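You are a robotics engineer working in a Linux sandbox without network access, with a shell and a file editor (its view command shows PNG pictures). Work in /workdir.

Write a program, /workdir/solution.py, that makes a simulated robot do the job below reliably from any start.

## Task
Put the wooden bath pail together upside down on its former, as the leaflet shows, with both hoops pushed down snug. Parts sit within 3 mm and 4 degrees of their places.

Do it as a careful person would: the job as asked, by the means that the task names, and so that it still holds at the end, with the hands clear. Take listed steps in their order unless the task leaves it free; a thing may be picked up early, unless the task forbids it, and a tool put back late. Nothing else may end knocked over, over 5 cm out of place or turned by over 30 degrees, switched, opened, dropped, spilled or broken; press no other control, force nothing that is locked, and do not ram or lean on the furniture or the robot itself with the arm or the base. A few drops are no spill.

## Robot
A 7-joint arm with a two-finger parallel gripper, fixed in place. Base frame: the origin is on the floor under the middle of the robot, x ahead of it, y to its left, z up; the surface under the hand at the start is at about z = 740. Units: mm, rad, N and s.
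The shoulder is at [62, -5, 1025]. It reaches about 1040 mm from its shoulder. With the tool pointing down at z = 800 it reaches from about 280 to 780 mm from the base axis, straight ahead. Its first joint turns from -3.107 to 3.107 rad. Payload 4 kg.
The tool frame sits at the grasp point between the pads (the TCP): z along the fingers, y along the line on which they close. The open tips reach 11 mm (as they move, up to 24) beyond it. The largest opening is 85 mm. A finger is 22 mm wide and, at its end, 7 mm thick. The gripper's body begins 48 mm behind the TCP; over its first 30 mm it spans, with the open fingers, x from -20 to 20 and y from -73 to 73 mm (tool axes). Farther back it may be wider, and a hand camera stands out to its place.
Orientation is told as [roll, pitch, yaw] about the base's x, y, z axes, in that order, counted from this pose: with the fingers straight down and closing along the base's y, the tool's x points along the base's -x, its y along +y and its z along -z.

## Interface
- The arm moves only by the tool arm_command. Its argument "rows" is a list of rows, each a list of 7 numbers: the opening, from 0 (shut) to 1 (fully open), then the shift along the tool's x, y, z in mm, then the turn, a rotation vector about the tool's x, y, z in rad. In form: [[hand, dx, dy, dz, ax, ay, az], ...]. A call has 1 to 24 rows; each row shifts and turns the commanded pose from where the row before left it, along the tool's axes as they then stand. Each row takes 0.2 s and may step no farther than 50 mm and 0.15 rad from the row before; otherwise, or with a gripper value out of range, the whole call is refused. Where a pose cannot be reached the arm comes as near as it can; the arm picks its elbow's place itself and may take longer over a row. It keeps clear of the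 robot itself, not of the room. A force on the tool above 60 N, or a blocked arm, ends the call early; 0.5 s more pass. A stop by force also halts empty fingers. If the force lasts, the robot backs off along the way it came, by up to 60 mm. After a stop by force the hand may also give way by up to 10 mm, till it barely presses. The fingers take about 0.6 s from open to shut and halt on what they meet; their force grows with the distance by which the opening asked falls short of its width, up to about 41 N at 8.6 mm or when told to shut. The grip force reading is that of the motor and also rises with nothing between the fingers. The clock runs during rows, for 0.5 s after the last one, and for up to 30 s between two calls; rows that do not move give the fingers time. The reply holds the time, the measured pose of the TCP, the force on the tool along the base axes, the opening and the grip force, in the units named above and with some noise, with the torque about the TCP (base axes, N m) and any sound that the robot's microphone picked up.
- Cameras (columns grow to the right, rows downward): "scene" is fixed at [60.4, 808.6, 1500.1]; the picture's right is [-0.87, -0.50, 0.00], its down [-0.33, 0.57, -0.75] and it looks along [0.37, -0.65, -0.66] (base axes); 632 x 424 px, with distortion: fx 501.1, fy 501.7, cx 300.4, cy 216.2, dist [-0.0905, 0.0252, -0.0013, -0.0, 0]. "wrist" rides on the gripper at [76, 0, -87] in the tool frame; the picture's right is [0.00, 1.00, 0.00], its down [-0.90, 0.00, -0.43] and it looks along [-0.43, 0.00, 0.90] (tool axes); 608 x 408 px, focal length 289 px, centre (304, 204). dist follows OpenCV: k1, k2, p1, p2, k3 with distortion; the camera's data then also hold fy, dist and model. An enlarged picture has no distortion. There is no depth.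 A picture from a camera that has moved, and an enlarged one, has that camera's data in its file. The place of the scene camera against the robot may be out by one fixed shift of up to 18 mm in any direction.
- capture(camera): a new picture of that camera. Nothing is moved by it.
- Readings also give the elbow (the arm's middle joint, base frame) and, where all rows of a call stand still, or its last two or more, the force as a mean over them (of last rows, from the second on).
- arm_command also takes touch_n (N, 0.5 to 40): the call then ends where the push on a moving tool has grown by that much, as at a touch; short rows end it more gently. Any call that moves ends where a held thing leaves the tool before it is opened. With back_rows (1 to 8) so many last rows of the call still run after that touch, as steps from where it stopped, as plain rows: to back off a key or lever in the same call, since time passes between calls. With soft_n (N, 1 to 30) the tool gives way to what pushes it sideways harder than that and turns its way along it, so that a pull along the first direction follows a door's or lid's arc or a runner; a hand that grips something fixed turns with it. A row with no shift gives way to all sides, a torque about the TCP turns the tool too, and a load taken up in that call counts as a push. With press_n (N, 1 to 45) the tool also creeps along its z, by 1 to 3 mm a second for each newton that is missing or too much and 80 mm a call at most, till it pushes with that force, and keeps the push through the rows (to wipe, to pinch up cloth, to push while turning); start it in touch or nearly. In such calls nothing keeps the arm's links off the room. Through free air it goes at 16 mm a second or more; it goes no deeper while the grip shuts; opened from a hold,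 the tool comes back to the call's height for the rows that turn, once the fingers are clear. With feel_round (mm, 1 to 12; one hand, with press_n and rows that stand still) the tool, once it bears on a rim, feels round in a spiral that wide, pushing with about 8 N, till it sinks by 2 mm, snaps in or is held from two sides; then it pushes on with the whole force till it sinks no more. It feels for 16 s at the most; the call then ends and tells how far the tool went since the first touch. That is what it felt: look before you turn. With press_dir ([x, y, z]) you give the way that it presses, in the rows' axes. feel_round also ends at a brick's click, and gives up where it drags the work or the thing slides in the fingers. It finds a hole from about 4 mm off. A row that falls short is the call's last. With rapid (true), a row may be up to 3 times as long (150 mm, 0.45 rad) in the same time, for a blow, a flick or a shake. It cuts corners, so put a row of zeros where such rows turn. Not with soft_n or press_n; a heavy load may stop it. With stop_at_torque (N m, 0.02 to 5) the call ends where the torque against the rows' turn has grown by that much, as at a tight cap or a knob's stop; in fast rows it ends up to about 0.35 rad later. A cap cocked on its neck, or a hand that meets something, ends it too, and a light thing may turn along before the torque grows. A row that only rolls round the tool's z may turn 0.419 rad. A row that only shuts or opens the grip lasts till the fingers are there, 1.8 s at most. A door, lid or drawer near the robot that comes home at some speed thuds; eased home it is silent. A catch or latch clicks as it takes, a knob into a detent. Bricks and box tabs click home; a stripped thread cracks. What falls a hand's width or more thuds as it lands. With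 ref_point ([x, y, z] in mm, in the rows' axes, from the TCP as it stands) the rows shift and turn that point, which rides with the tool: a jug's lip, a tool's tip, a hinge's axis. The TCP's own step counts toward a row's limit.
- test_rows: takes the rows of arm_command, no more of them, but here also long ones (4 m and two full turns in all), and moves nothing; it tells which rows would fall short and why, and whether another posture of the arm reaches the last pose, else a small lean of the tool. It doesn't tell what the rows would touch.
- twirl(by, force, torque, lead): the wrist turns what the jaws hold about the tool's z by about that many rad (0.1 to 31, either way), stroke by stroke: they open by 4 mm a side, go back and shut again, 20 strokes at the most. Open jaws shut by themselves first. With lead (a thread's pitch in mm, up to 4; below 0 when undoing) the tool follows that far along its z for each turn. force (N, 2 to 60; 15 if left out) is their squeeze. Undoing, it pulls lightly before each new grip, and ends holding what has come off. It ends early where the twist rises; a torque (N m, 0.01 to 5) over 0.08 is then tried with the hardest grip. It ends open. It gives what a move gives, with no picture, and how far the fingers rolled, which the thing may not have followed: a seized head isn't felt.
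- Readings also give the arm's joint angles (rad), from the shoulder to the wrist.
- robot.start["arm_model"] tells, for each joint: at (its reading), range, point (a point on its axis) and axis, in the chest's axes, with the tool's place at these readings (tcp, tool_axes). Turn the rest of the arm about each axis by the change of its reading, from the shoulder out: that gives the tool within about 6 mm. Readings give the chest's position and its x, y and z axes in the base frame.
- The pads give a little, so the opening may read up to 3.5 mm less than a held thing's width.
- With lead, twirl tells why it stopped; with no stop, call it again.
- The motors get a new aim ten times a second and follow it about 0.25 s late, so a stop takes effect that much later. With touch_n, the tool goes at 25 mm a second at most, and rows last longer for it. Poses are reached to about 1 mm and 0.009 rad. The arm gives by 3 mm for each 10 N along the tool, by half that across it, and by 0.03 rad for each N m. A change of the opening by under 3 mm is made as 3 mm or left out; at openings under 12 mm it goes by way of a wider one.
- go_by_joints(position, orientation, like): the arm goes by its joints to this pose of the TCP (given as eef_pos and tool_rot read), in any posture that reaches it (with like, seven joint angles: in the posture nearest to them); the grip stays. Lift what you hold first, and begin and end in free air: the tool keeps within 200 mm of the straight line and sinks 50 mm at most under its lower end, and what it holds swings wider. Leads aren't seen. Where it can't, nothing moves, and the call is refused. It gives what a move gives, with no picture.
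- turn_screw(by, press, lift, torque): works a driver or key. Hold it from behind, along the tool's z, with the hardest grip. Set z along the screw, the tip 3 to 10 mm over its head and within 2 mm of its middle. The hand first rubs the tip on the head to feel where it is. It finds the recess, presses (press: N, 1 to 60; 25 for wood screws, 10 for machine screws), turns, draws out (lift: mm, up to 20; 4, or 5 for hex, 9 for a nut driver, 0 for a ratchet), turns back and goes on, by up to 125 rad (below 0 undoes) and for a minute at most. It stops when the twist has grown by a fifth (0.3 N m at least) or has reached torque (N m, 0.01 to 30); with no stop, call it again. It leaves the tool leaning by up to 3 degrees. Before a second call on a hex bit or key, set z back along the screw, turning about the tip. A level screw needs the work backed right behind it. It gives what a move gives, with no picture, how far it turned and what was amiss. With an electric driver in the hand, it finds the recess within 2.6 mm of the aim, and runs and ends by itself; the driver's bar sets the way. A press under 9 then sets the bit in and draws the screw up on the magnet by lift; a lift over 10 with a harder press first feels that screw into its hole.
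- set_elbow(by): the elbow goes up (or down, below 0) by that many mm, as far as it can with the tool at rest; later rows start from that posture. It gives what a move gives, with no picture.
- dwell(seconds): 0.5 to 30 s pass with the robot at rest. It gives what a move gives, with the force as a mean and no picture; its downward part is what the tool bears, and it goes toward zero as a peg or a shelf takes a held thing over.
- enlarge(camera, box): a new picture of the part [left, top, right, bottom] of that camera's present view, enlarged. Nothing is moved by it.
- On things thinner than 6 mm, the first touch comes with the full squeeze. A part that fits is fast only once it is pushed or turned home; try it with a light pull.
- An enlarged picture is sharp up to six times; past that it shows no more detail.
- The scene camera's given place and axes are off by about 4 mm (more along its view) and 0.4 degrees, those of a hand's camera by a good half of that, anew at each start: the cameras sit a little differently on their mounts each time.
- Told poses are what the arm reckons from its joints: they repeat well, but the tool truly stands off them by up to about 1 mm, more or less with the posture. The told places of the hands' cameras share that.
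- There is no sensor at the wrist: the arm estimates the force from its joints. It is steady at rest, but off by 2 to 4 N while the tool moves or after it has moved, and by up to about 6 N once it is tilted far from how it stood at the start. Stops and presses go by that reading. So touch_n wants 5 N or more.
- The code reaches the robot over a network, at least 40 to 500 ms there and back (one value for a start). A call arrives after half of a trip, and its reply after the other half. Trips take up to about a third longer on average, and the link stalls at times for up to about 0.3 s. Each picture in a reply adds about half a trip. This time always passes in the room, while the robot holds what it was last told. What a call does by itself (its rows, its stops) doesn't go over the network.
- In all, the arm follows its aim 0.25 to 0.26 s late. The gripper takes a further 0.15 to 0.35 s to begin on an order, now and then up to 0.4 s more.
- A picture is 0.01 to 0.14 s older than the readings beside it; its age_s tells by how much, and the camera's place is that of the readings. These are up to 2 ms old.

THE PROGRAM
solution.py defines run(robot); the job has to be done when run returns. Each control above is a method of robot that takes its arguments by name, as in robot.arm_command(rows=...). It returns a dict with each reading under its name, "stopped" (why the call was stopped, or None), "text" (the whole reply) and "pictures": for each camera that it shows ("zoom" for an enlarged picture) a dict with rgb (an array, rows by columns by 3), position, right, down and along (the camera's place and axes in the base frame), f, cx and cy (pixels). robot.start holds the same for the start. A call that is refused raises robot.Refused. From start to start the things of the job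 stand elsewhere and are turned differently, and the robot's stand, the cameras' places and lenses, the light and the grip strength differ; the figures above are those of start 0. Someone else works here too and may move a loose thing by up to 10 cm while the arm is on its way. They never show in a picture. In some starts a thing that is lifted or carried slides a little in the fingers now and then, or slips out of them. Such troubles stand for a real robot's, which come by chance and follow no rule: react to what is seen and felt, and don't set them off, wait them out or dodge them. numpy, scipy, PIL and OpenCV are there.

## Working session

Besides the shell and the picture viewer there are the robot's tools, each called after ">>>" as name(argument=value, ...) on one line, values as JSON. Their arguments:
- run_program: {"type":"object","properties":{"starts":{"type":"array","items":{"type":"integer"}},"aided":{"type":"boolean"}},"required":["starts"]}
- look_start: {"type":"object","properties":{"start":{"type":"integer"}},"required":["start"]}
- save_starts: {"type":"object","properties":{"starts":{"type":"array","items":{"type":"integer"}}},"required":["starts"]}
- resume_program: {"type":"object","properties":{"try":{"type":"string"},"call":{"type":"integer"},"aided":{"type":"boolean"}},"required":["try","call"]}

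Start 0 reads:
t: 0.0
eef_pos: [472.6, 267.9, 1055.7]
tool_rot: [0.0, 0.0, 0.0]
contact_force: [0.0, 0.0, 0.0]
wrist_torque: [0.0, 0.0, 0.0]
grip_width: 85.1
grasp_force: 0.1
joint angles: [0.389, 0.464, -0.309, 1.246, 0.138, 1.452, 2.457]
elbow: [235.1, 66.0, 1402.1]
chest position: [0.1, 0.1, 1024.8]
chest axes: [[1.0, -0.0002, 0.0], [0.0002, 1.0, 0.0], [0.0, 0.0, 1.0]]
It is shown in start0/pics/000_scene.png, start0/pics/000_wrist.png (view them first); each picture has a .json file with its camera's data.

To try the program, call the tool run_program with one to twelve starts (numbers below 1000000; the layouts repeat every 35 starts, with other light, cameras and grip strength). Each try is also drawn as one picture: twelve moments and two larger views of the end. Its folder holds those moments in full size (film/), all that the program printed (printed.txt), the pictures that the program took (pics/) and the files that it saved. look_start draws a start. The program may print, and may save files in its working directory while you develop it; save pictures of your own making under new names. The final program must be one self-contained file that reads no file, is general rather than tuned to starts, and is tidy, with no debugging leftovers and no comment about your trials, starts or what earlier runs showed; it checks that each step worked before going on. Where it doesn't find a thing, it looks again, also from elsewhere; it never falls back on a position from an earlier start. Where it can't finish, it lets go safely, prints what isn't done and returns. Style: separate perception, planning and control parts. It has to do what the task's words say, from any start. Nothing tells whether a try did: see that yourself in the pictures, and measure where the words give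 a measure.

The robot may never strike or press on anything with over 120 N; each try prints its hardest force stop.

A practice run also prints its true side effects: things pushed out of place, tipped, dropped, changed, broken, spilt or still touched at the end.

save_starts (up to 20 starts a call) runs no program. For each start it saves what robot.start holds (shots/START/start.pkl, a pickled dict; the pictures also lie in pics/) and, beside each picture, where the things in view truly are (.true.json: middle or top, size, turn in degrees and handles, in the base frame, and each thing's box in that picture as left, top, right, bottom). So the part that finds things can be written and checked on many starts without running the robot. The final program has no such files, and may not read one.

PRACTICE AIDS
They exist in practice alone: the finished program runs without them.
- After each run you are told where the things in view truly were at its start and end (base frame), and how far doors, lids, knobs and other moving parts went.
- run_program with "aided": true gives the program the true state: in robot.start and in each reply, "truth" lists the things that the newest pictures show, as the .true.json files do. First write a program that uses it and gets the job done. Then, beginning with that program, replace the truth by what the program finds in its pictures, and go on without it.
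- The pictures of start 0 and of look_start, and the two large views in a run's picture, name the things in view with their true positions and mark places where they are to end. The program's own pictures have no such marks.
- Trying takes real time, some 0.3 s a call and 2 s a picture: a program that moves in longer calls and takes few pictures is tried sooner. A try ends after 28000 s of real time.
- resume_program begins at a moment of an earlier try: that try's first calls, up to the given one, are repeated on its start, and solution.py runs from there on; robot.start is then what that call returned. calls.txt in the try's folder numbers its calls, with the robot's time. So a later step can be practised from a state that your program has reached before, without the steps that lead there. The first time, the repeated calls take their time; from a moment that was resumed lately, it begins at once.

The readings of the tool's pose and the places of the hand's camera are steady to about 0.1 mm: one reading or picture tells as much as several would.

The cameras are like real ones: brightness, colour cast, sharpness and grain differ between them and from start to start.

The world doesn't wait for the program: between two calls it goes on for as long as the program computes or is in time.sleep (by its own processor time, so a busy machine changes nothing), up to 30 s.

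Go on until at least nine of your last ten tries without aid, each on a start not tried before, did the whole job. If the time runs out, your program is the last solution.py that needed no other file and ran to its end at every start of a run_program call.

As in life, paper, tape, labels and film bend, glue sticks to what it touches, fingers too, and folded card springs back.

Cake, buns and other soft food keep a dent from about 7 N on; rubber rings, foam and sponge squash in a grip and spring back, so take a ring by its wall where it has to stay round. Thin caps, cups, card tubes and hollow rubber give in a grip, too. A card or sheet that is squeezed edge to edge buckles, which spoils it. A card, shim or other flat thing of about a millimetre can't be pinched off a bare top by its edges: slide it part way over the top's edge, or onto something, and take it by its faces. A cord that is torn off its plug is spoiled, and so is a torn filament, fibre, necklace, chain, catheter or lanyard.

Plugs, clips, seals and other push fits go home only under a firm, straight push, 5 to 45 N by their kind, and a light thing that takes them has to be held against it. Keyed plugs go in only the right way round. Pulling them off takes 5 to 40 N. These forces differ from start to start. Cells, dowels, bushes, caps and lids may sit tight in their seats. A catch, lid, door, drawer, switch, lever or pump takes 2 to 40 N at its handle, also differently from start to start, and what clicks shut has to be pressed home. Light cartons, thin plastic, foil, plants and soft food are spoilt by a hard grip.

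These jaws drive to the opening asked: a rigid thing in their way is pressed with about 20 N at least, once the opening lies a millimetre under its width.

```bash
cd /workdir; ls -laR . | head -50; cat start0/pics/*.json; nproc; free -g; python3 -c "import cv2, numpy, scipy; print(cv2.__version__, numpy.__version__, scipy.__version__)"
```

```text
.:
total 16
drwxr-xr-x  4 agent agent 4096 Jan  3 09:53 .
drwxr-xr-x 22 root  root  4096 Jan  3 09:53 ..
drwxr-xr-x  2 agent agent 4096 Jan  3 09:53 pics
drwxr-xr-x  3 agent agent 4096 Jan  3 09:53 start0

./pics:
total 8
drwxr-xr-x 2 agent agent 4096 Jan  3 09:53 .
drwxr-xr-x 4 agent agent 4096 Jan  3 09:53 ..

./start0:
total 12
drwxr-xr-x 3 agent agent 4096 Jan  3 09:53 .
drwxr-xr-x 4 agent agent 4096 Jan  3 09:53 ..
drwxr-xr-x 2 agent agent 4096 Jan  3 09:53 pics

./start0/pics:
total 872
drwxr-xr-x 2 agent agent   4096 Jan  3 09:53 .
drwxr-xr-x 3 agent agent   4096 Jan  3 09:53 ..
-rw-r--r-- 1 agent agent    273 Jan  1  1970 000_scene.json
-rw-r--r-- 1 agent agent 474792 Jan  1  1970 000_scene.png
-rw-r--r-- 1 agent agent    193 Jan  1  1970 000_wrist.json
-rw-r--r-- 1 agent agent 397850 Jan  1  1970 000_wrist.png
{"position": [60.4, 808.6, 1500.1], "right": [-0.8667, -0.4988, 0.0], "down": [-0.3291, 0.5718, -0.7515], "along": [0.3749, -0.6513, -0.6598], "f": 501.1, "cx": 300.4, "cy": 216.2, "fy": 501.7, "dist": [-0.0905, 0.0252, -0.0013, -0.0, 0], "model": "radial", "age_s": 0.043}{"position": [395.9, 267.8, 1143.2], "right": [-0.0006, 1.0, 0.0011], "down": [0.9029, 0.0001, 0.4299], "along": [0.4299, 0.0013, -0.9029], "f": 289.4, "cx": 304.0, "cy": 204.0, "age_s": 0.025}2
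               total        used        free      shared  buff/cache   available
Mem:               3           0           3           0           0           3
Swap:              0           0           0
4.12.0 2.3.5 1.16.1
```

View /workdir/start0/pics/000_scene.png

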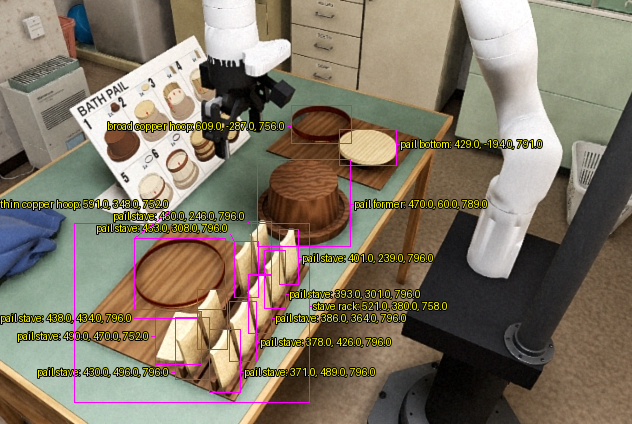

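View /workdir/start0/pics/000_wrist.png

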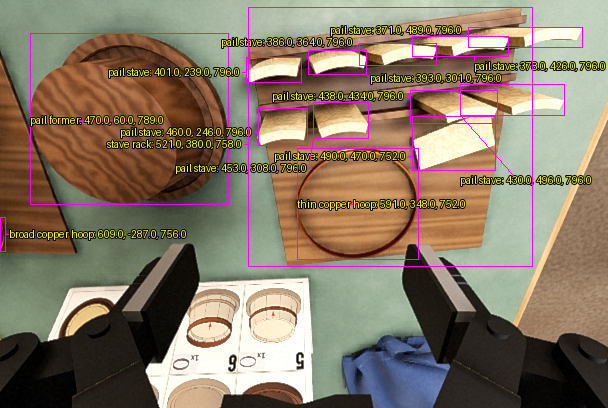

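>>> save_starts(starts=[0,1,2,3,4,5,6,7,8,9,10,11,12,13,14,15,16,17,18,19])

```text
shots/0: start.pkl, pics/000_scene.true.json, pics/000_wrist.true.json
shots/1: start.pkl, pics/000_scene.true.json, pics/000_wrist.true.json
shots/2: start.pkl, pics/000_scene.true.json, pics/000_wrist.true.json
shots/3: start.pkl, pics/000_scene.true.json, pics/000_wrist.true.json
shots/4: start.pkl, pics/000_scene.true.json, pics/000_wrist.true.json
shots/5: start.pkl, pics/000_scene.true.json, pics/000_wrist.true.json
shots/6: start.pkl, pics/000_scene.true.json, pics/000_wrist.true.json
shots/7: start.pkl, pics/000_scene.true.json, pics/000_wrist.true.json
shots/8: start.pkl, pics/000_scene.true.json, pics/000_wrist.true.json
shots/9: start.pkl, pics/000_scene.true.json, pics/000_wrist.true.json
shots/10: start.pkl, pics/000_scene.true.json, pics/000_wrist.true.json
shots/11: start.pkl, pics/000_scene.true.json, pics/000_wrist.true.json
shots/12: start.pkl, pics/000_scene.true.json, pics/000_wrist.true.json
shots/13: start.pkl, pics/000_scene.true.json, pics/000_wrist.true.json
shots/14: start.pkl, pics/000_scene.true.json, pics/000_wrist.true.json
shots/15: start.pkl, pics/000_scene.true.json, pics/000_wrist.true.json
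shots/16: start.pkl, pics/000_scene.true.json, pics/000_wrist.true.json
shots/17: start.pkl, pics/000_scene.true.json, pics/000_wrist.true.json
shots/18: start.pkl, pics/000_scene.true.json, pics/000_wrist.true.json
shots/19: start.pkl, pics/000_scene.true.json, pics/000_wrist.true.json
```

>>> look_start(start=1)

```text
t: 0.0
eef_pos: [267.3, 385.2, 1021.2]
tool_rot: [0.0, 0.002, -0.005]
contact_force: [0.0, 0.0, 0.0]
wrist_torque: [0.0, 0.0, 0.0]
grip_width: 85.3
grasp_force: 0.0
joint angles: [1.059, 0.332, -0.017, 1.536, 0.005, 1.274, 2.058]
elbow: [131.9, 117.1, 1423.0]
chest position: [-0.1, -0.2, 1024.8]
chest axes: [[1.0, -0.0002, 0.0], [0.0002, 1.0, 0.0], [0.0, 0.0, 1.0]]
pictures: runs/002_start1/pics/000_scene.png, runs/002_start1/pics/000_wrist.png
```

```bash
cd /workdir; cat shots/0/pics/000_scene.true.json; echo; cat shots/0/pics/000_wrist.true.json | head -c 600; echo; python3 -c "
import pickle
d=pickle.load(open('shots/0/start.pkl','rb'))
for k,v in d.items():
    if k=='pictures':
        for c,p in v.items(): print(c,{a:(b if a!='rgb' else b.shape) for a,b in p.items()})
    else: print(k,v)
"; ls shots/0/pics
```

```text
{"time_s": 0.0, "things": [{"name": "pail former", "centre": [470.0, 60.0, 789.0], "size": [210.0, 210.0, 98.0], "yaw": -96.0, "tilt": 0, "foot_top_z": [740.0, 838.0], "box": [257, 159, 350, 246]}, {"name": "pail bottom", "centre": [429.0, -194.0, 791.0], "size": [147.0, 146.0, 10.0], "yaw": -91.0, "tilt": 0, "foot_top_z": [786.0, 796.0], "box": [339, 129, 396, 165]}, {"name": "pail stave", "centre": [371.0, 489.0, 796.0], "size": [21.0, 55.0, 100.0], "yaw": -173.0, "tilt": 0, "foot_top_z": [746.0, 846.0], "box": [209, 329, 240, 392]}, {"name": "pail stave", "centre": [378.0, 426.0, 796.0], "size": [21.0, 55.0, 100.0], "yaw": -173.0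, "tilt": 0, "foot_top_z": [746.0, 846.0], "box": [229, 301, 256, 361]}, {"name": "pail stave", "centre": [386.0, 364.0, 796.0], "size": [21.0, 55.0, 100.0], "yaw": -173.0, "tilt": 0, "foot_top_z": [746.0, 846.0], "box": [248, 274, 271, 333]}, {"name": "pail stave", "centre": [393.0, 301.0, 796.0], "size": [21.0, 55.0, 100.0], "yaw": -173.0, "tilt": 0, "foot_top_z": [746.0, 846.0], "box": [264, 250, 285, 308]}, {"name": "pail stave", "centre": [401.0, 239.0, 796.0], "size": [21.0, 55.0, 100.0], "yaw": -173.0, "tilt": 0, "foot_top_z": [746.0, 846.0], "box": [279, 229, 298, 284]}, {"name": "pail stave", "centre": [430.0, 496.0, 796.0], "size": [21.0, 55.0, 100.0], "yaw": -173.0, "tilt": 0, "foot_top_z": [746.0, 846.0], "box": [175, 317, 209, 379]}, {"name": "pail stave", "centre": [438.0, 434.0, 796.0], "size": [21.0, 55.0, 100.0], "yaw": -173.0, "tilt": 0, "foot_top_z": [746.0, 846.0], "box": [197, 289, 227, 349]}, {"name": "pail stave", "centre": [490.0, 470.0, 752.0], "size": [21.0, 55.0, 100.0], "yaw": 112.0, "tilt": 95, "foot_top_z": [737.0, 767.0], "box": [155, 311, 201, 364]}, {"name": "pail stave", "centre": [453.0, 308.0, 796.0], "size": [21.0, 55.0, 100.0], "yaw": -173.0, "tilt": 0, "foot_top_z": [746.0, 846.0], "box": [234, 241, 258, 297]}, {"name": "pail stave", "centre": [460.0, 246.0, 796.0], "size": [21.0, 55.0, 100.0], "yaw": -173.0, "tilt": 0, "foot_top_z": [746.0, 846.0], "box": [251, 221, 271, 275]}, {"name": "thin copper hoop", "centre": [591.0, 348.0, 752.0], "size": [182.0, 182.0, 12.0], "yaw": -83.0, "tilt": 0, "foot_top_z": [746.0, 758.0], "box": [134, 238, 225, 309]}, {"name": "broad copper hoop", "centre": [609.0, -287.0, 756.0], "size": [174.0, 174.0, 20.0], "yaw": -158.0, "tilt": 0, "foot_top_z": [746.0, 766.0], "box": [291, 105, 351, 143]}, {"name":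 "stave rack", "centre": [521.0, 380.0, 758.0], "size": [320.0, 330.0, 36.0], "yaw": -83.0, "tilt": 0, "foot_top_z": [740.0, 776.0], "box": [74, 223, 309, 402]}]}
{"time_s": 0.0, "things": [{"name": "pail former", "centre": [470.0, 60.0, 789.0], "size": [210.0, 210.0, 98.0], "yaw": -96.0, "tilt": 0, "foot_top_z": [740.0, 838.0], "box": [30, 33, 228, 204]}, {"name": "pail bottom", "centre": [429.0, -194.0, 791.0], "size": [147.0, 146.0, 10.0], "yaw": -91.0, "tilt": 0, "foot_top_z": [786.0, 796.0]}, {"name": "pail stave", "centre": [371.0, 489.0, 796.0], "size": [21.0, 55.0, 100.0], "yaw": -173.0, "tilt": 0, "foot_top_z": [746.0, 846.0], "box": [468, 27, 582, 47]}, {"name": "pail stave", "centre": [378.0, 426.0, 796.0], "size": [21.0, 55.0, 100.0], "yaw":
stopped None
text t: 0.0
eef_pos: [472.6, 267.9, 1055.7]
tool_rot: [0.0, 0.0, 0.0]
contact_force: [0.0, 0.0, 0.0]
wrist_torque: [0.0, 0.0, 0.0]
grip_width: 85.1
grasp_force: 0.1
joint angles: [0.389, 0.464, -0.309, 1.246, 0.138, 1.452, 2.457]
elbow: [235.1, 66.0, 1402.1]
chest position: [0.1, 0.1, 1024.8]
chest axes: [[1.0, -0.0002, 0.0], [0.0002, 1.0, 0.0], [0.0, 0.0, 1.0]]
t 0.0
eef_pos [472.6, 267.9, 1055.7]
tool_rot [0.0, 0.0, 0.0]
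contact_force [0.0, 0.0, 0.0]
wrist_torque [0.0, 0.0, 0.0]
grip_width 85.1
grasp_force 0.1
joint angles [0.389, 0.464, -0.309, 1.246, 0.138, 1.452, 2.457]
elbow [235.1, 66.0, 1402.1]
chest position [0.1, 0.1, 1024.8]
chest axes [[1.0, -0.0002, 0.0], [0.0002, 1.0, 0.0], [0.0, 0.0, 1.0]]
scene {'position': array([  60.4,  808.6, 1500.1]), 'right': array([-0.8667, -0.4988,  0.    ]), 'down': array([-0.3291,  0.5718, -0.7515]), 'along': array([ 0.3749, -0.6513, -0.6598]), 'f': 501.1, 'cx': 300.4, 'cy': 216.2, 'fy': 501.7, 'dist': array([-0.0905,  0.0252, -0.0013, -0.    ,  0.    ]), 'model': 'radial', 'age_s': 0.043, 'rgb': (424, 632, 3)}
wrist {'position': array([ 395.9,  267.8, 1143.2]), 'right': array([-6.0e-04,  1.0e+00,  1.1e-03]), 'down': array([9.029e-01, 1.000e-04, 4.299e-01]), 'along': array([ 0.4299,  0.0013, -0.9029]), 'f': 289.4, 'cx': 304.0, 'cy': 204.0, 'age_s': 0.025, 'rgb': (408, 608, 3)}
arm_model {'at': [0.38991, 0.46426, -0.30875, 1.24651, 0.13718, 1.45142, 2.4576], 'range': [[-3.05433, 3.05433], [-2.19911, 2.19911], [-3.05433, 3.05433], [0.03491, 2.53073], [-3.05433, 3.05433], [-2.04204, 2.04204], [-3.05433, 3.05433]], 'point': [[60.0, 0.0, -128.4], [62.0, -5.0, 0.0], [151.6, 24.9, 188.1], [234.8, 65.7, 377.1], [391.3, 201.5, 353.1], [472.7, 268.1, 340.4], [472.5, 268.2, 172.9]], 'axis': [[0.0, 0.0, 1.0], [-0.3801, 0.9249, 0.0], [-0.4142, -0.1702, -0.8941], [-0.6135, 0.7779, 0.1361], [-0.7693, -0.6276, 0.1195], [-0.6321, 0.7749, 0.0003], [0.0004, 0.0, 1.0]], 'slides': [False, False, False, False, False, False, False], 'tcp': [472.4, 268.2, 30.9], 'tool_axes': [[-1.0, -0.0002, 0.0004], [-0.0002, 1.0, 0.0], [-0.0004, 0.0, -1.0]]}
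000_scene.json
000_scene.png
000_scene.true.json
000_wrist.json
000_wrist.png
000_wrist.true.json
```

View /workdir/runs/002_start1/pics/000_scene.png

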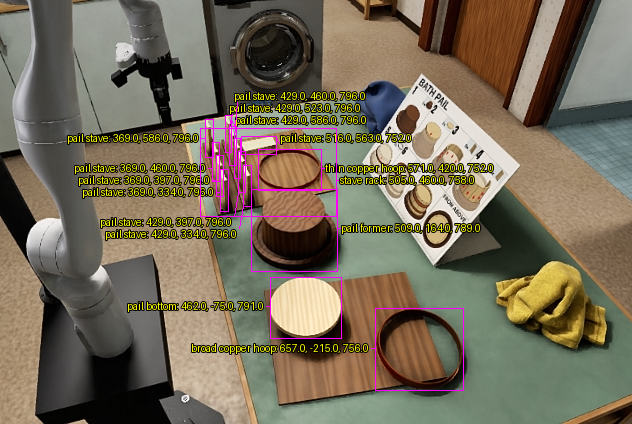

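>>> save_starts(starts=[20,21,22,23,24,25,26,27,28,29,30,31,32,33,34])

```text
shots/20: start.pkl, pics/000_scene.true.json, pics/000_wrist.true.json
shots/21: start.pkl, pics/000_scene.true.json, pics/000_wrist.true.json
shots/22: start.pkl, pics/000_scene.true.json, pics/000_wrist.true.json
shots/23: start.pkl, pics/000_scene.true.json, pics/000_wrist.true.json
shots/24: start.pkl, pics/000_scene.true.json, pics/000_wrist.true.json
shots/25: start.pkl, pics/000_scene.true.json, pics/000_wrist.true.json
shots/26: start.pkl, pics/000_scene.true.json, pics/000_wrist.true.json
shots/27: start.pkl, pics/000_scene.true.json, pics/000_wrist.true.json
shots/28: start.pkl, pics/000_scene.true.json, pics/000_wrist.true.json
shots/29: start.pkl, pics/000_scene.true.json, pics/000_wrist.true.json
shots/30: start.pkl, pics/000_scene.true.json, pics/000_wrist.true.json
shots/31: start.pkl, pics/000_scene.true.json, pics/000_wrist.true.json
shots/32: start.pkl, pics/000_scene.true.json, pics/000_wrist.true.json
shots/33: start.pkl, pics/000_scene.true.json, pics/000_wrist.true.json
shots/34: start.pkl, pics/000_scene.true.json, pics/000_wrist.true.json
```

```bash
cd /workdir; mkdir -p v; cat > montage.py <<'E'
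import pickle,cv2,numpy as np,sys
def mont(starts,cam,name,cols=3):
    ims=[]
    for s in starts:
        d=pickle.load(open(f'shots/{s}/start.pkl','rb'))
        im=cv2.resize(d['pictures'][cam]['rgb'][:,:,::-1].copy(),(632,424))
        cv2.putText(im,str(s),(5,25),0,0.9,(0,255,255),2)
        ims.append(im)
    while len(ims)%cols: ims.append(ims[0]*0)
    cv2.imwrite(name,np.vstack([np.hstack(ims[i:i+cols]) for i in range(0,len(ims),cols)]))
mont(range(0,9),'scene','v/m0.png')
mont(range(9,18),'scene','v/m1.png')
mont(range(0,9),'wrist','v/w0.png')
E
python3 montage.py
python3 - <<'E'
import json,pickle
for s in range(20):
    T=json.load(open(f'/workdir/shots/{s}/pics/000_scene.true.json'))['things']
    d=pickle.load(open(f'/workdir/shots/{s}/start.pkl','rb'))
    print(s,d['eef_pos'],d['chest position'],d['pictures']['scene']['position'],d['pictures']['scene']['rgb'].shape,d['pictures']['wrist']['rgb'].shape,d['pictures']['wrist']['f'])
    print('   nst',sum(t['name']=='pail stave' for t in T),[ (t['name'],t['centre'],t['size'],t['yaw'],t['tilt']) for t in T if t['name']!='pail stave' or t['tilt']>0])
E
```

```text
0 [472.6, 267.9, 1055.7] [0.1, 0.1, 1024.8] [  60.4  808.6 1500.1] (424, 632, 3) (408, 608, 3) 289.4
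   nst 10 [('pail former', [470.0, 60.0, 789.0], [210.0, 210.0, 98.0], -96.0, 0), ('pail bottom', [429.0, -194.0, 791.0], [147.0, 146.0, 10.0], -91.0, 0), ('pail stave', [490.0, 470.0, 752.0], [21.0, 55.0, 100.0], 112.0, 95), ('thin copper hoop', [591.0, 348.0, 752.0], [182.0, 182.0, 12.0], -83.0, 0), ('broad copper hoop', [609.0, -287.0, 756.0], [174.0, 174.0, 20.0], -158.0, 0), ('stave rack', [521.0, 380.0, 758.0], [320.0, 330.0, 36.0], -83.0, 0)]
1 [267.3, 385.2, 1021.2] [-0.1, -0.2, 1024.8] [ 285.8 -626.4 1604.4] (424, 632, 3) (408, 608, 3) 289.4
   nst 10 [('pail former', [509.0, 164.0, 789.0], [210.0, 210.0, 98.0], -91.0, 0), ('pail bottom', [462.0, -75.0, 791.0], [147.0, 146.0, 10.0], -98.0, 0), ('pail stave', [516.0, 563.0, 752.0], [21.0, 55.0, 100.0], -178.0, 95), ('thin copper hoop', [571.0, 420.0, 752.0], [182.0, 182.0, 12.0], -90.0, 0), ('broad copper hoop', [657.0, -215.0, 756.0], [174.0, 174.0, 20.0], 27.0, 4), ('stave rack', [505.0, 460.0, 758.0], [320.0, 330.0, 36.0], -90.0, 0)]
2 [441.4, 110.8, 1014.9] [0.0, 0.1, 1024.8] [  62.7  975.  1811.9] (424, 632, 3) (408, 608, 3) 289.4
   nst 10 [('pail former', [469.0, 17.0, 789.0], [210.0, 210.0, 98.0], -96.0, 0), ('pail bottom', [481.0, -232.0, 791.0], [147.0, 146.0, 10.0], -87.0, 0), ('pail stave', [552.0, 416.0, 752.0], [21.0, 55.0, 100.0], 31.0, 95), ('thin copper hoop', [624.0, 291.0, 752.0], [182.0, 182.0, 12.0], -86.0, 0), ('broad copper hoop', [667.0, -328.0, 756.0], [174.0, 174.0, 20.0], 142.0, 0), ('stave rack', [556.0, 327.0, 758.0], [320.0, 330.0, 36.0], -86.0, 0)]
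3 [455.9, -61.7, 1104.3] [0.0, 0.0, 1025.0] [ 124.9  824.4 1539.7] (424, 632, 3) (408, 608, 3) 289.4
   nst 10 [('pail former', [552.0, 113.0, 789.0], [210.0, 210.0, 98.0], 82.0, 0), ('pail bottom', [472.0, -145.0, 791.0], [147.0, 146.0, 10.0], -89.0, 0), ('pail stave', [561.0, 562.0, 752.0], [21.0, 55.0, 100.0], -39.0, 95), ('pail stave', [556.0, 484.0, 758.0], [21.0, 55.0, 100.0], -103.0, 88), ('thin copper hoop', [621.0, 370.0, 752.0], [182.0, 182.0, 12.0], -90.0, 0), ('broad copper hoop', [657.0, -160.0, 756.0], [174.0, 174.0, 20.0], 7.0, 0), ('hoop board', [558.0, -189.0, 763.0], [270.0, 330.0, 46.0], -89.0, 0)]
4 [458.4, 39.9, 1023.8] [-0.0, 0.2, 1024.8] [ 269.8  865.8 1530.8] (424, 632, 3) (408, 608, 3) 289.4
   nst 10 [('pail former', [614.0, 114.0, 789.0], [210.0, 210.0, 98.0], -97.0, 0), ('pail bottom', [531.0, -140.0, 791.0], [147.0, 146.0, 10.0], -90.0, 0), ('pail stave', [606.0, 517.0, 752.0], [21.0, 55.0, 100.0], -110.0, 95), ('thin copper hoop', [670.0, 378.0, 752.0], [182.0, 182.0, 12.0], -92.0, 0), ('broad copper hoop', [718.0, -207.0, 756.0], [174.0, 174.0, 20.0], 126.0, 0), ('hoop board', [615.0, -185.0, 763.0], [270.0, 330.0, 46.0], -90.0, 0)]
5 [435.9, -145.8, 1100.6] [-0.2, -0.0, 1024.8] [ 376.1  723.4 1642.1] (424, 632, 3) (408, 608, 3) 289.4
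   nst 10 [('pail former', [566.0, -4.0, 789.0], [210.0, 210.0, 98.0], -91.0, 0), ('pail bottom', [485.0, -218.0, 791.0], [147.0, 146.0, 10.0], -91.0, 0), ('pail stave', [564.0, 434.0, 762.0], [21.0, 55.0, 100.0], 114.0, 84), ('pail stave', [544.0, 402.0, 752.0], [21.0, 55.0, 100.0], -119.0, 95), ('pail stave', [582.0, 187.0, 763.0], [21.0, 55.0, 100.0], -112.0, 73), ('thin copper hoop', [621.0, 270.0, 752.0], [182.0, 182.0, 12.0], -90.0, 0), ('broad copper hoop', [662.0, -364.0, 756.0], [174.0, 174.0, 20.0], 16.0, 4), ('hoop board', [570.0, -265.0, 763.0], [270.0, 330.0, 46.0], -91.0, 0)]
6 [258.9, 394.6, 1074.3] [-0.0, 0.1, 1024.6] [ 475.9  664.8 1648.1] (424, 632, 3) (408, 608, 3) 289.4
   nst 10 [('pail former', [623.0, 7.0, 789.0], [210.0, 210.0, 98.0], -89.0, 0), ('pail bottom', [566.0, -212.0, 791.0], [147.0, 146.0, 10.0], -90.0, 0), ('pail stave', [658.0, 394.0, 752.0], [21.0, 55.0, 100.0], 38.0, 95), ('thin copper hoop', [717.0, 261.0, 752.0], [182.0, 182.0, 12.0], -93.0, 0), ('broad copper hoop', [730.0, -336.0, 756.0], [174.0, 174.0, 20.0], -168.0, 0)]
7 [444.3, 252.0, 1068.7] [-0.3, 0.1, 1024.8] [ 319.8 -731.3 1482.6] (424, 632, 3) (408, 608, 3) 289.4
   nst 10 [('pail former', [542.0, 71.0, 789.0], [210.0, 210.0, 98.0], -89.0, 0), ('pail bottom', [493.0, -171.0, 791.0], [147.0, 146.0, 10.0], -96.0, 0), ('pail stave', [554.0, 470.0, 752.0], [21.0, 55.0, 100.0], -152.0, 95), ('thin copper hoop', [629.0, 331.0, 752.0], [182.0, 182.0, 12.0], -88.0, 0), ('broad copper hoop', [624.0, -314.0, 756.0], [174.0, 174.0, 20.0], -16.0, 0), ('stave rack', [562.0, 369.0, 758.0], [320.0, 330.0, 36.0], -88.0, 0)]
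8 [434.6, 149.5, 1085.9] [0.1, 0.1, 1024.8] [  38.6  786.1 2019.9] (424, 632, 3) (408, 608, 3) 289.4
   nst 10 [('pail former', [535.0, 98.0, 789.0], [210.0, 210.0, 98.0], -2.0, 0), ('pail bottom', [470.0, -120.0, 791.0], [147.0, 146.0, 10.0], -90.0, 0), ('pail stave', [547.0, 521.0, 752.0], [21.0, 55.0, 100.0], -11.0, 95), ('thin copper hoop', [629.0, 385.0, 752.0], [182.0, 182.0, 12.0], -87.0, 0), ('broad copper hoop', [650.0, -257.0, 756.0], [174.0, 174.0, 20.0], 119.0, 4), ('stave rack', [561.0, 421.0, 758.0], [320.0, 330.0, 36.0], -87.0, 0)]
9 [425.0, -175.5, 1121.7] [0.0, 0.0, 1024.7] [  80.6  638.3 1556.2] (424, 632, 3) (408, 608, 3) 289.4
   nst 10 [('pail former', [460.0, -41.0, 789.0], [210.0, 210.0, 98.0], 101.0, 0), ('pail bottom', [434.0, -299.0, 791.0], [147.0, 146.0, 10.0], -88.0, 0), ('pail stave', [506.0, 310.0, 760.0], [21.0, 55.0, 100.0], 154.0, 79), ('pail stave', [500.0, 405.0, 752.0], [21.0, 55.0, 100.0], 114.0, 95), ('pail stave', [479.0, 203.0, 752.0], [21.0, 55.0, 100.0], -94.0, 95), ('thin copper hoop', [606.0, 259.0, 752.0], [182.0, 182.0, 12.0], 8.0, 0), ('broad copper hoop', [584.0, -316.0, 756.0], [174.0, 174.0, 20.0], -103.0, 0), ('hoop board', [520.0, -341.0, 763.0], [270.0, 330.0, 46.0], -88.0, 0)]
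10 [460.0, 2.6, 1069.1] [0.0, -0.1, 1024.9] [ 387.7  608.4 1698.3] (424, 632, 3) (408, 608, 3) 289.4
   nst 10 [('pail former', [606.0, -49.0, 789.0], [210.0, 210.0, 98.0], -93.0, 0), ('pail bottom', [536.0, -319.0, 791.0], [147.0, 146.0, 10.0], -89.0, 0), ('pail stave', [650.0, 165.0, 753.0], [21.0, 55.0, 100.0], -179.0, 95), ('pail stave', [610.0, 105.0, 754.0], [21.0, 55.0, 100.0], -124.0, 86), ('thin copper hoop', [682.0, 342.0, 752.0], [182.0, 182.0, 12.0], 170.0, 0), ('broad copper hoop', [725.0, -391.0, 756.0], [174.0, 174.0, 20.0], -166.0, 0), ('stave rack', [602.0, 283.0, 758.0], [320.0, 330.0, 36.0], -92.0, 0)]
11 [201.6, 317.2, 1122.2] [0.1, 0.1, 1024.9] [ 294.9  814.4 1500.7] (424, 632, 3) (408, 608, 3) 289.4
   nst 10 [('pail former', [626.0, 11.0, 789.0], [210.0, 210.0, 98.0], -84.0, 0), ('pail bottom', [545.0, -257.0, 791.0], [147.0, 146.0, 10.0], -82.0, 0), ('pail stave', [617.0, 424.0, 752.0], [21.0, 55.0, 100.0], -5.0, 95), ('thin copper hoop', [663.0, 263.0, 752.0], [182.0, 182.0, 12.0], -176.0, 0), ('broad copper hoop', [722.0, -250.0, 756.0], [174.0, 174.0, 20.0], -163.0, 0)]
12 [435.2, 56.9, 1063.7] [-0.0, -0.1, 1024.8] [ 472.7  742.3 1705.3] (424, 632, 3) (408, 608, 3) 289.4
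   nst 10 [('pail former', [598.0, 112.0, 789.0], [210.0, 210.0, 98.0], -93.0, 0), ('pail bottom', [516.0, -129.0, 791.0], [147.0, 146.0, 10.0], -87.0, 0), ('thin copper hoop', [704.0, 414.0, 752.0], [182.0, 182.0, 12.0], 148.0, 0), ('broad copper hoop', [721.0, -227.0, 756.0], [174.0, 174.0, 20.0], -150.0, 0), ('hoop board', [603.0, -169.0, 763.0], [270.0, 330.0, 46.0], -87.0, 0)]
13 [433.4, -152.4, 1058.8] [-0.0, 0.1, 1024.7] [ 302.6  738.3 1993.7] (424, 632, 3) (408, 608, 3) 289.4
   nst 10 [('pail former', [582.0, -40.0, 789.0], [210.0, 210.0, 98.0], -91.0, 0), ('pail bottom', [467.0, -311.0, 791.0], [147.0, 146.0, 10.0], -91.0, 0), ('pail stave', [552.0, 377.0, 752.0], [21.0, 55.0, 100.0], 90.0, 95), ('thin copper hoop', [638.0, 227.0, 752.0], [182.0, 182.0, 12.0], -91.0, 0), ('broad copper hoop', [621.0, -360.0, 756.0], [174.0, 174.0, 20.0], -38.0, 0), ('hoop board', [551.0, -357.0, 763.0], [270.0, 330.0, 46.0], -91.0, 0)]
14 [495.5, -100.5, 1019.0] [-0.1, 0.1, 1024.8] [-1.2000e+00  6.2360e+02  1.7073e+03] (424, 632, 3) (408, 608, 3) 289.4
   nst 10 [('pail former', [517.0, 111.0, 789.0], [210.0, 210.0, 98.0], -97.0, 0), ('pail bottom', [452.0, -141.0, 791.0], [147.0, 146.0, 10.0], -97.0, 0), ('thin copper hoop', [601.0, 424.0, 752.0], [182.0, 182.0, 12.0], -24.0, 0), ('broad copper hoop', [648.0, -251.0, 756.0], [174.0, 174.0, 20.0], -30.0, 0), ('hoop board', [530.0, -196.0, 763.0], [270.0, 330.0, 46.0], -97.0, 0)]
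15 [378.2, 207.7, 1115.3] [-0.0, 0.1, 1024.9] [ 243.9 -617.8 1598.4] (424, 632, 3) (408, 608, 3) 289.4
   nst 10 [('pail former', [668.0, 59.0, 789.0], [210.0, 210.0, 98.0], -84.0, 0), ('pail bottom', [576.0, -177.0, 791.0], [147.0, 146.0, 10.0], -93.0, 0), ('pail stave', [617.0, 511.0, 752.0], [21.0, 55.0, 100.0], -108.0, 95), ('thin copper hoop', [726.0, 356.0, 752.0], [182.0, 182.0, 12.0], 15.0, 0), ('broad copper hoop', [790.0, -311.0, 755.0], [174.0, 174.0, 20.0], 83.0, 3)]
16 [439.2, -11.3, 1048.4] [-0.0, 0.1, 1025.0] [ 245.7  696.7 1621.7] (424, 632, 3) (408, 608, 3) 289.4
   nst 10 [('pail former', [670.0, 15.0, 789.0], [210.0, 210.0, 98.0], -84.0, 0), ('pail bottom', [568.0, -220.0, 791.0], [147.0, 146.0, 10.0], -95.0, 0), ('pail stave', [659.0, 469.0, 749.0], [21.0, 55.0, 100.0], 128.0, 85), ('thin copper hoop', [732.0, 354.0, 752.0], [182.0, 182.0, 12.0], 89.0, 0), ('broad copper hoop', [750.0, -357.0, 756.0], [174.0, 174.0, 20.0], -13.0, 4), ('hoop board', [649.0, -272.0, 763.0], [270.0, 330.0, 46.0], -95.0, 0)]
17 [321.1, 328.9, 1077.3] [-0.0, 0.1, 1024.8] [ 488.6 -752.9 1529. ] (424, 632, 3) (408, 608, 3) 289.4
   nst 10 [('pail former', [570.0, -3.0, 789.0], [210.0, 210.0, 98.0], -88.0, 0), ('pail bottom', [468.0, -249.0, 791.0], [147.0, 146.0, 10.0], -95.0, 0), ('pail stave', [562.0, 416.0, 752.0], [21.0, 55.0, 100.0], -76.0, 95), ('thin copper hoop', [621.0, 270.0, 752.0], [182.0, 182.0, 12.0], -90.0, 0), ('broad copper hoop', [657.0, -323.0, 756.0], [174.0, 174.0, 20.0], -174.0, 0), ('stave rack', [555.0, 310.0, 758.0], [320.0, 330.0, 36.0], -90.0, 0)]
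18 [429.3, 165.2, 1028.6] [0.0, -0.1, 1024.9] [ 615.  -537.5 1657.4] (424, 632, 3) (408, 608, 3) 289.4
   nst 10 [('pail former', [524.0, 19.0, 789.0], [210.0, 210.0, 98.0], 172.0, 0), ('pail bottom', [526.0, -215.0, 791.0], [147.0, 146.0, 10.0], -91.0, 0), ('pail stave', [620.0, 477.0, 751.0], [21.0, 55.0, 100.0], -84.0, 101), ('thin copper hoop', [678.0, 306.0, 752.0], [182.0, 182.0, 12.0], 20.0, 0), ('broad copper hoop', [718.0, -230.0, 756.0], [174.0, 174.0, 20.0], -105.0, 0), ('stave rack', [605.0, 310.0, 758.0], [320.0, 330.0, 36.0], -90.0, 0)]
19 [366.4, 287.3, 1095.2] [0.1, -0.1, 1024.8] [  78.1  738.6 1389.6] (424, 632, 3) (408, 608, 3) 289.4
   nst 10 [('pail former', [669.0, 52.0, 789.0], [210.0, 210.0, 98.0], -92.0, 0), ('pail bottom', [578.0, -190.0, 791.0], [147.0, 146.0, 10.0], -84.0, 0), ('pail stave', [639.0, 455.0, 752.0], [21.0, 55.0, 100.0], 124.0, 95), ('thin copper hoop', [787.0, 404.0, 752.0], [182.0, 182.0, 12.0], 1.0, 0), ('broad copper hoop', [722.0, -202.0, 756.0], [174.0, 174.0, 20.0], 25.0, 0), ('stave rack', [653.0, 370.0, 758.0], [320.0, 330.0, 36.0], -86.0, 0)]
```

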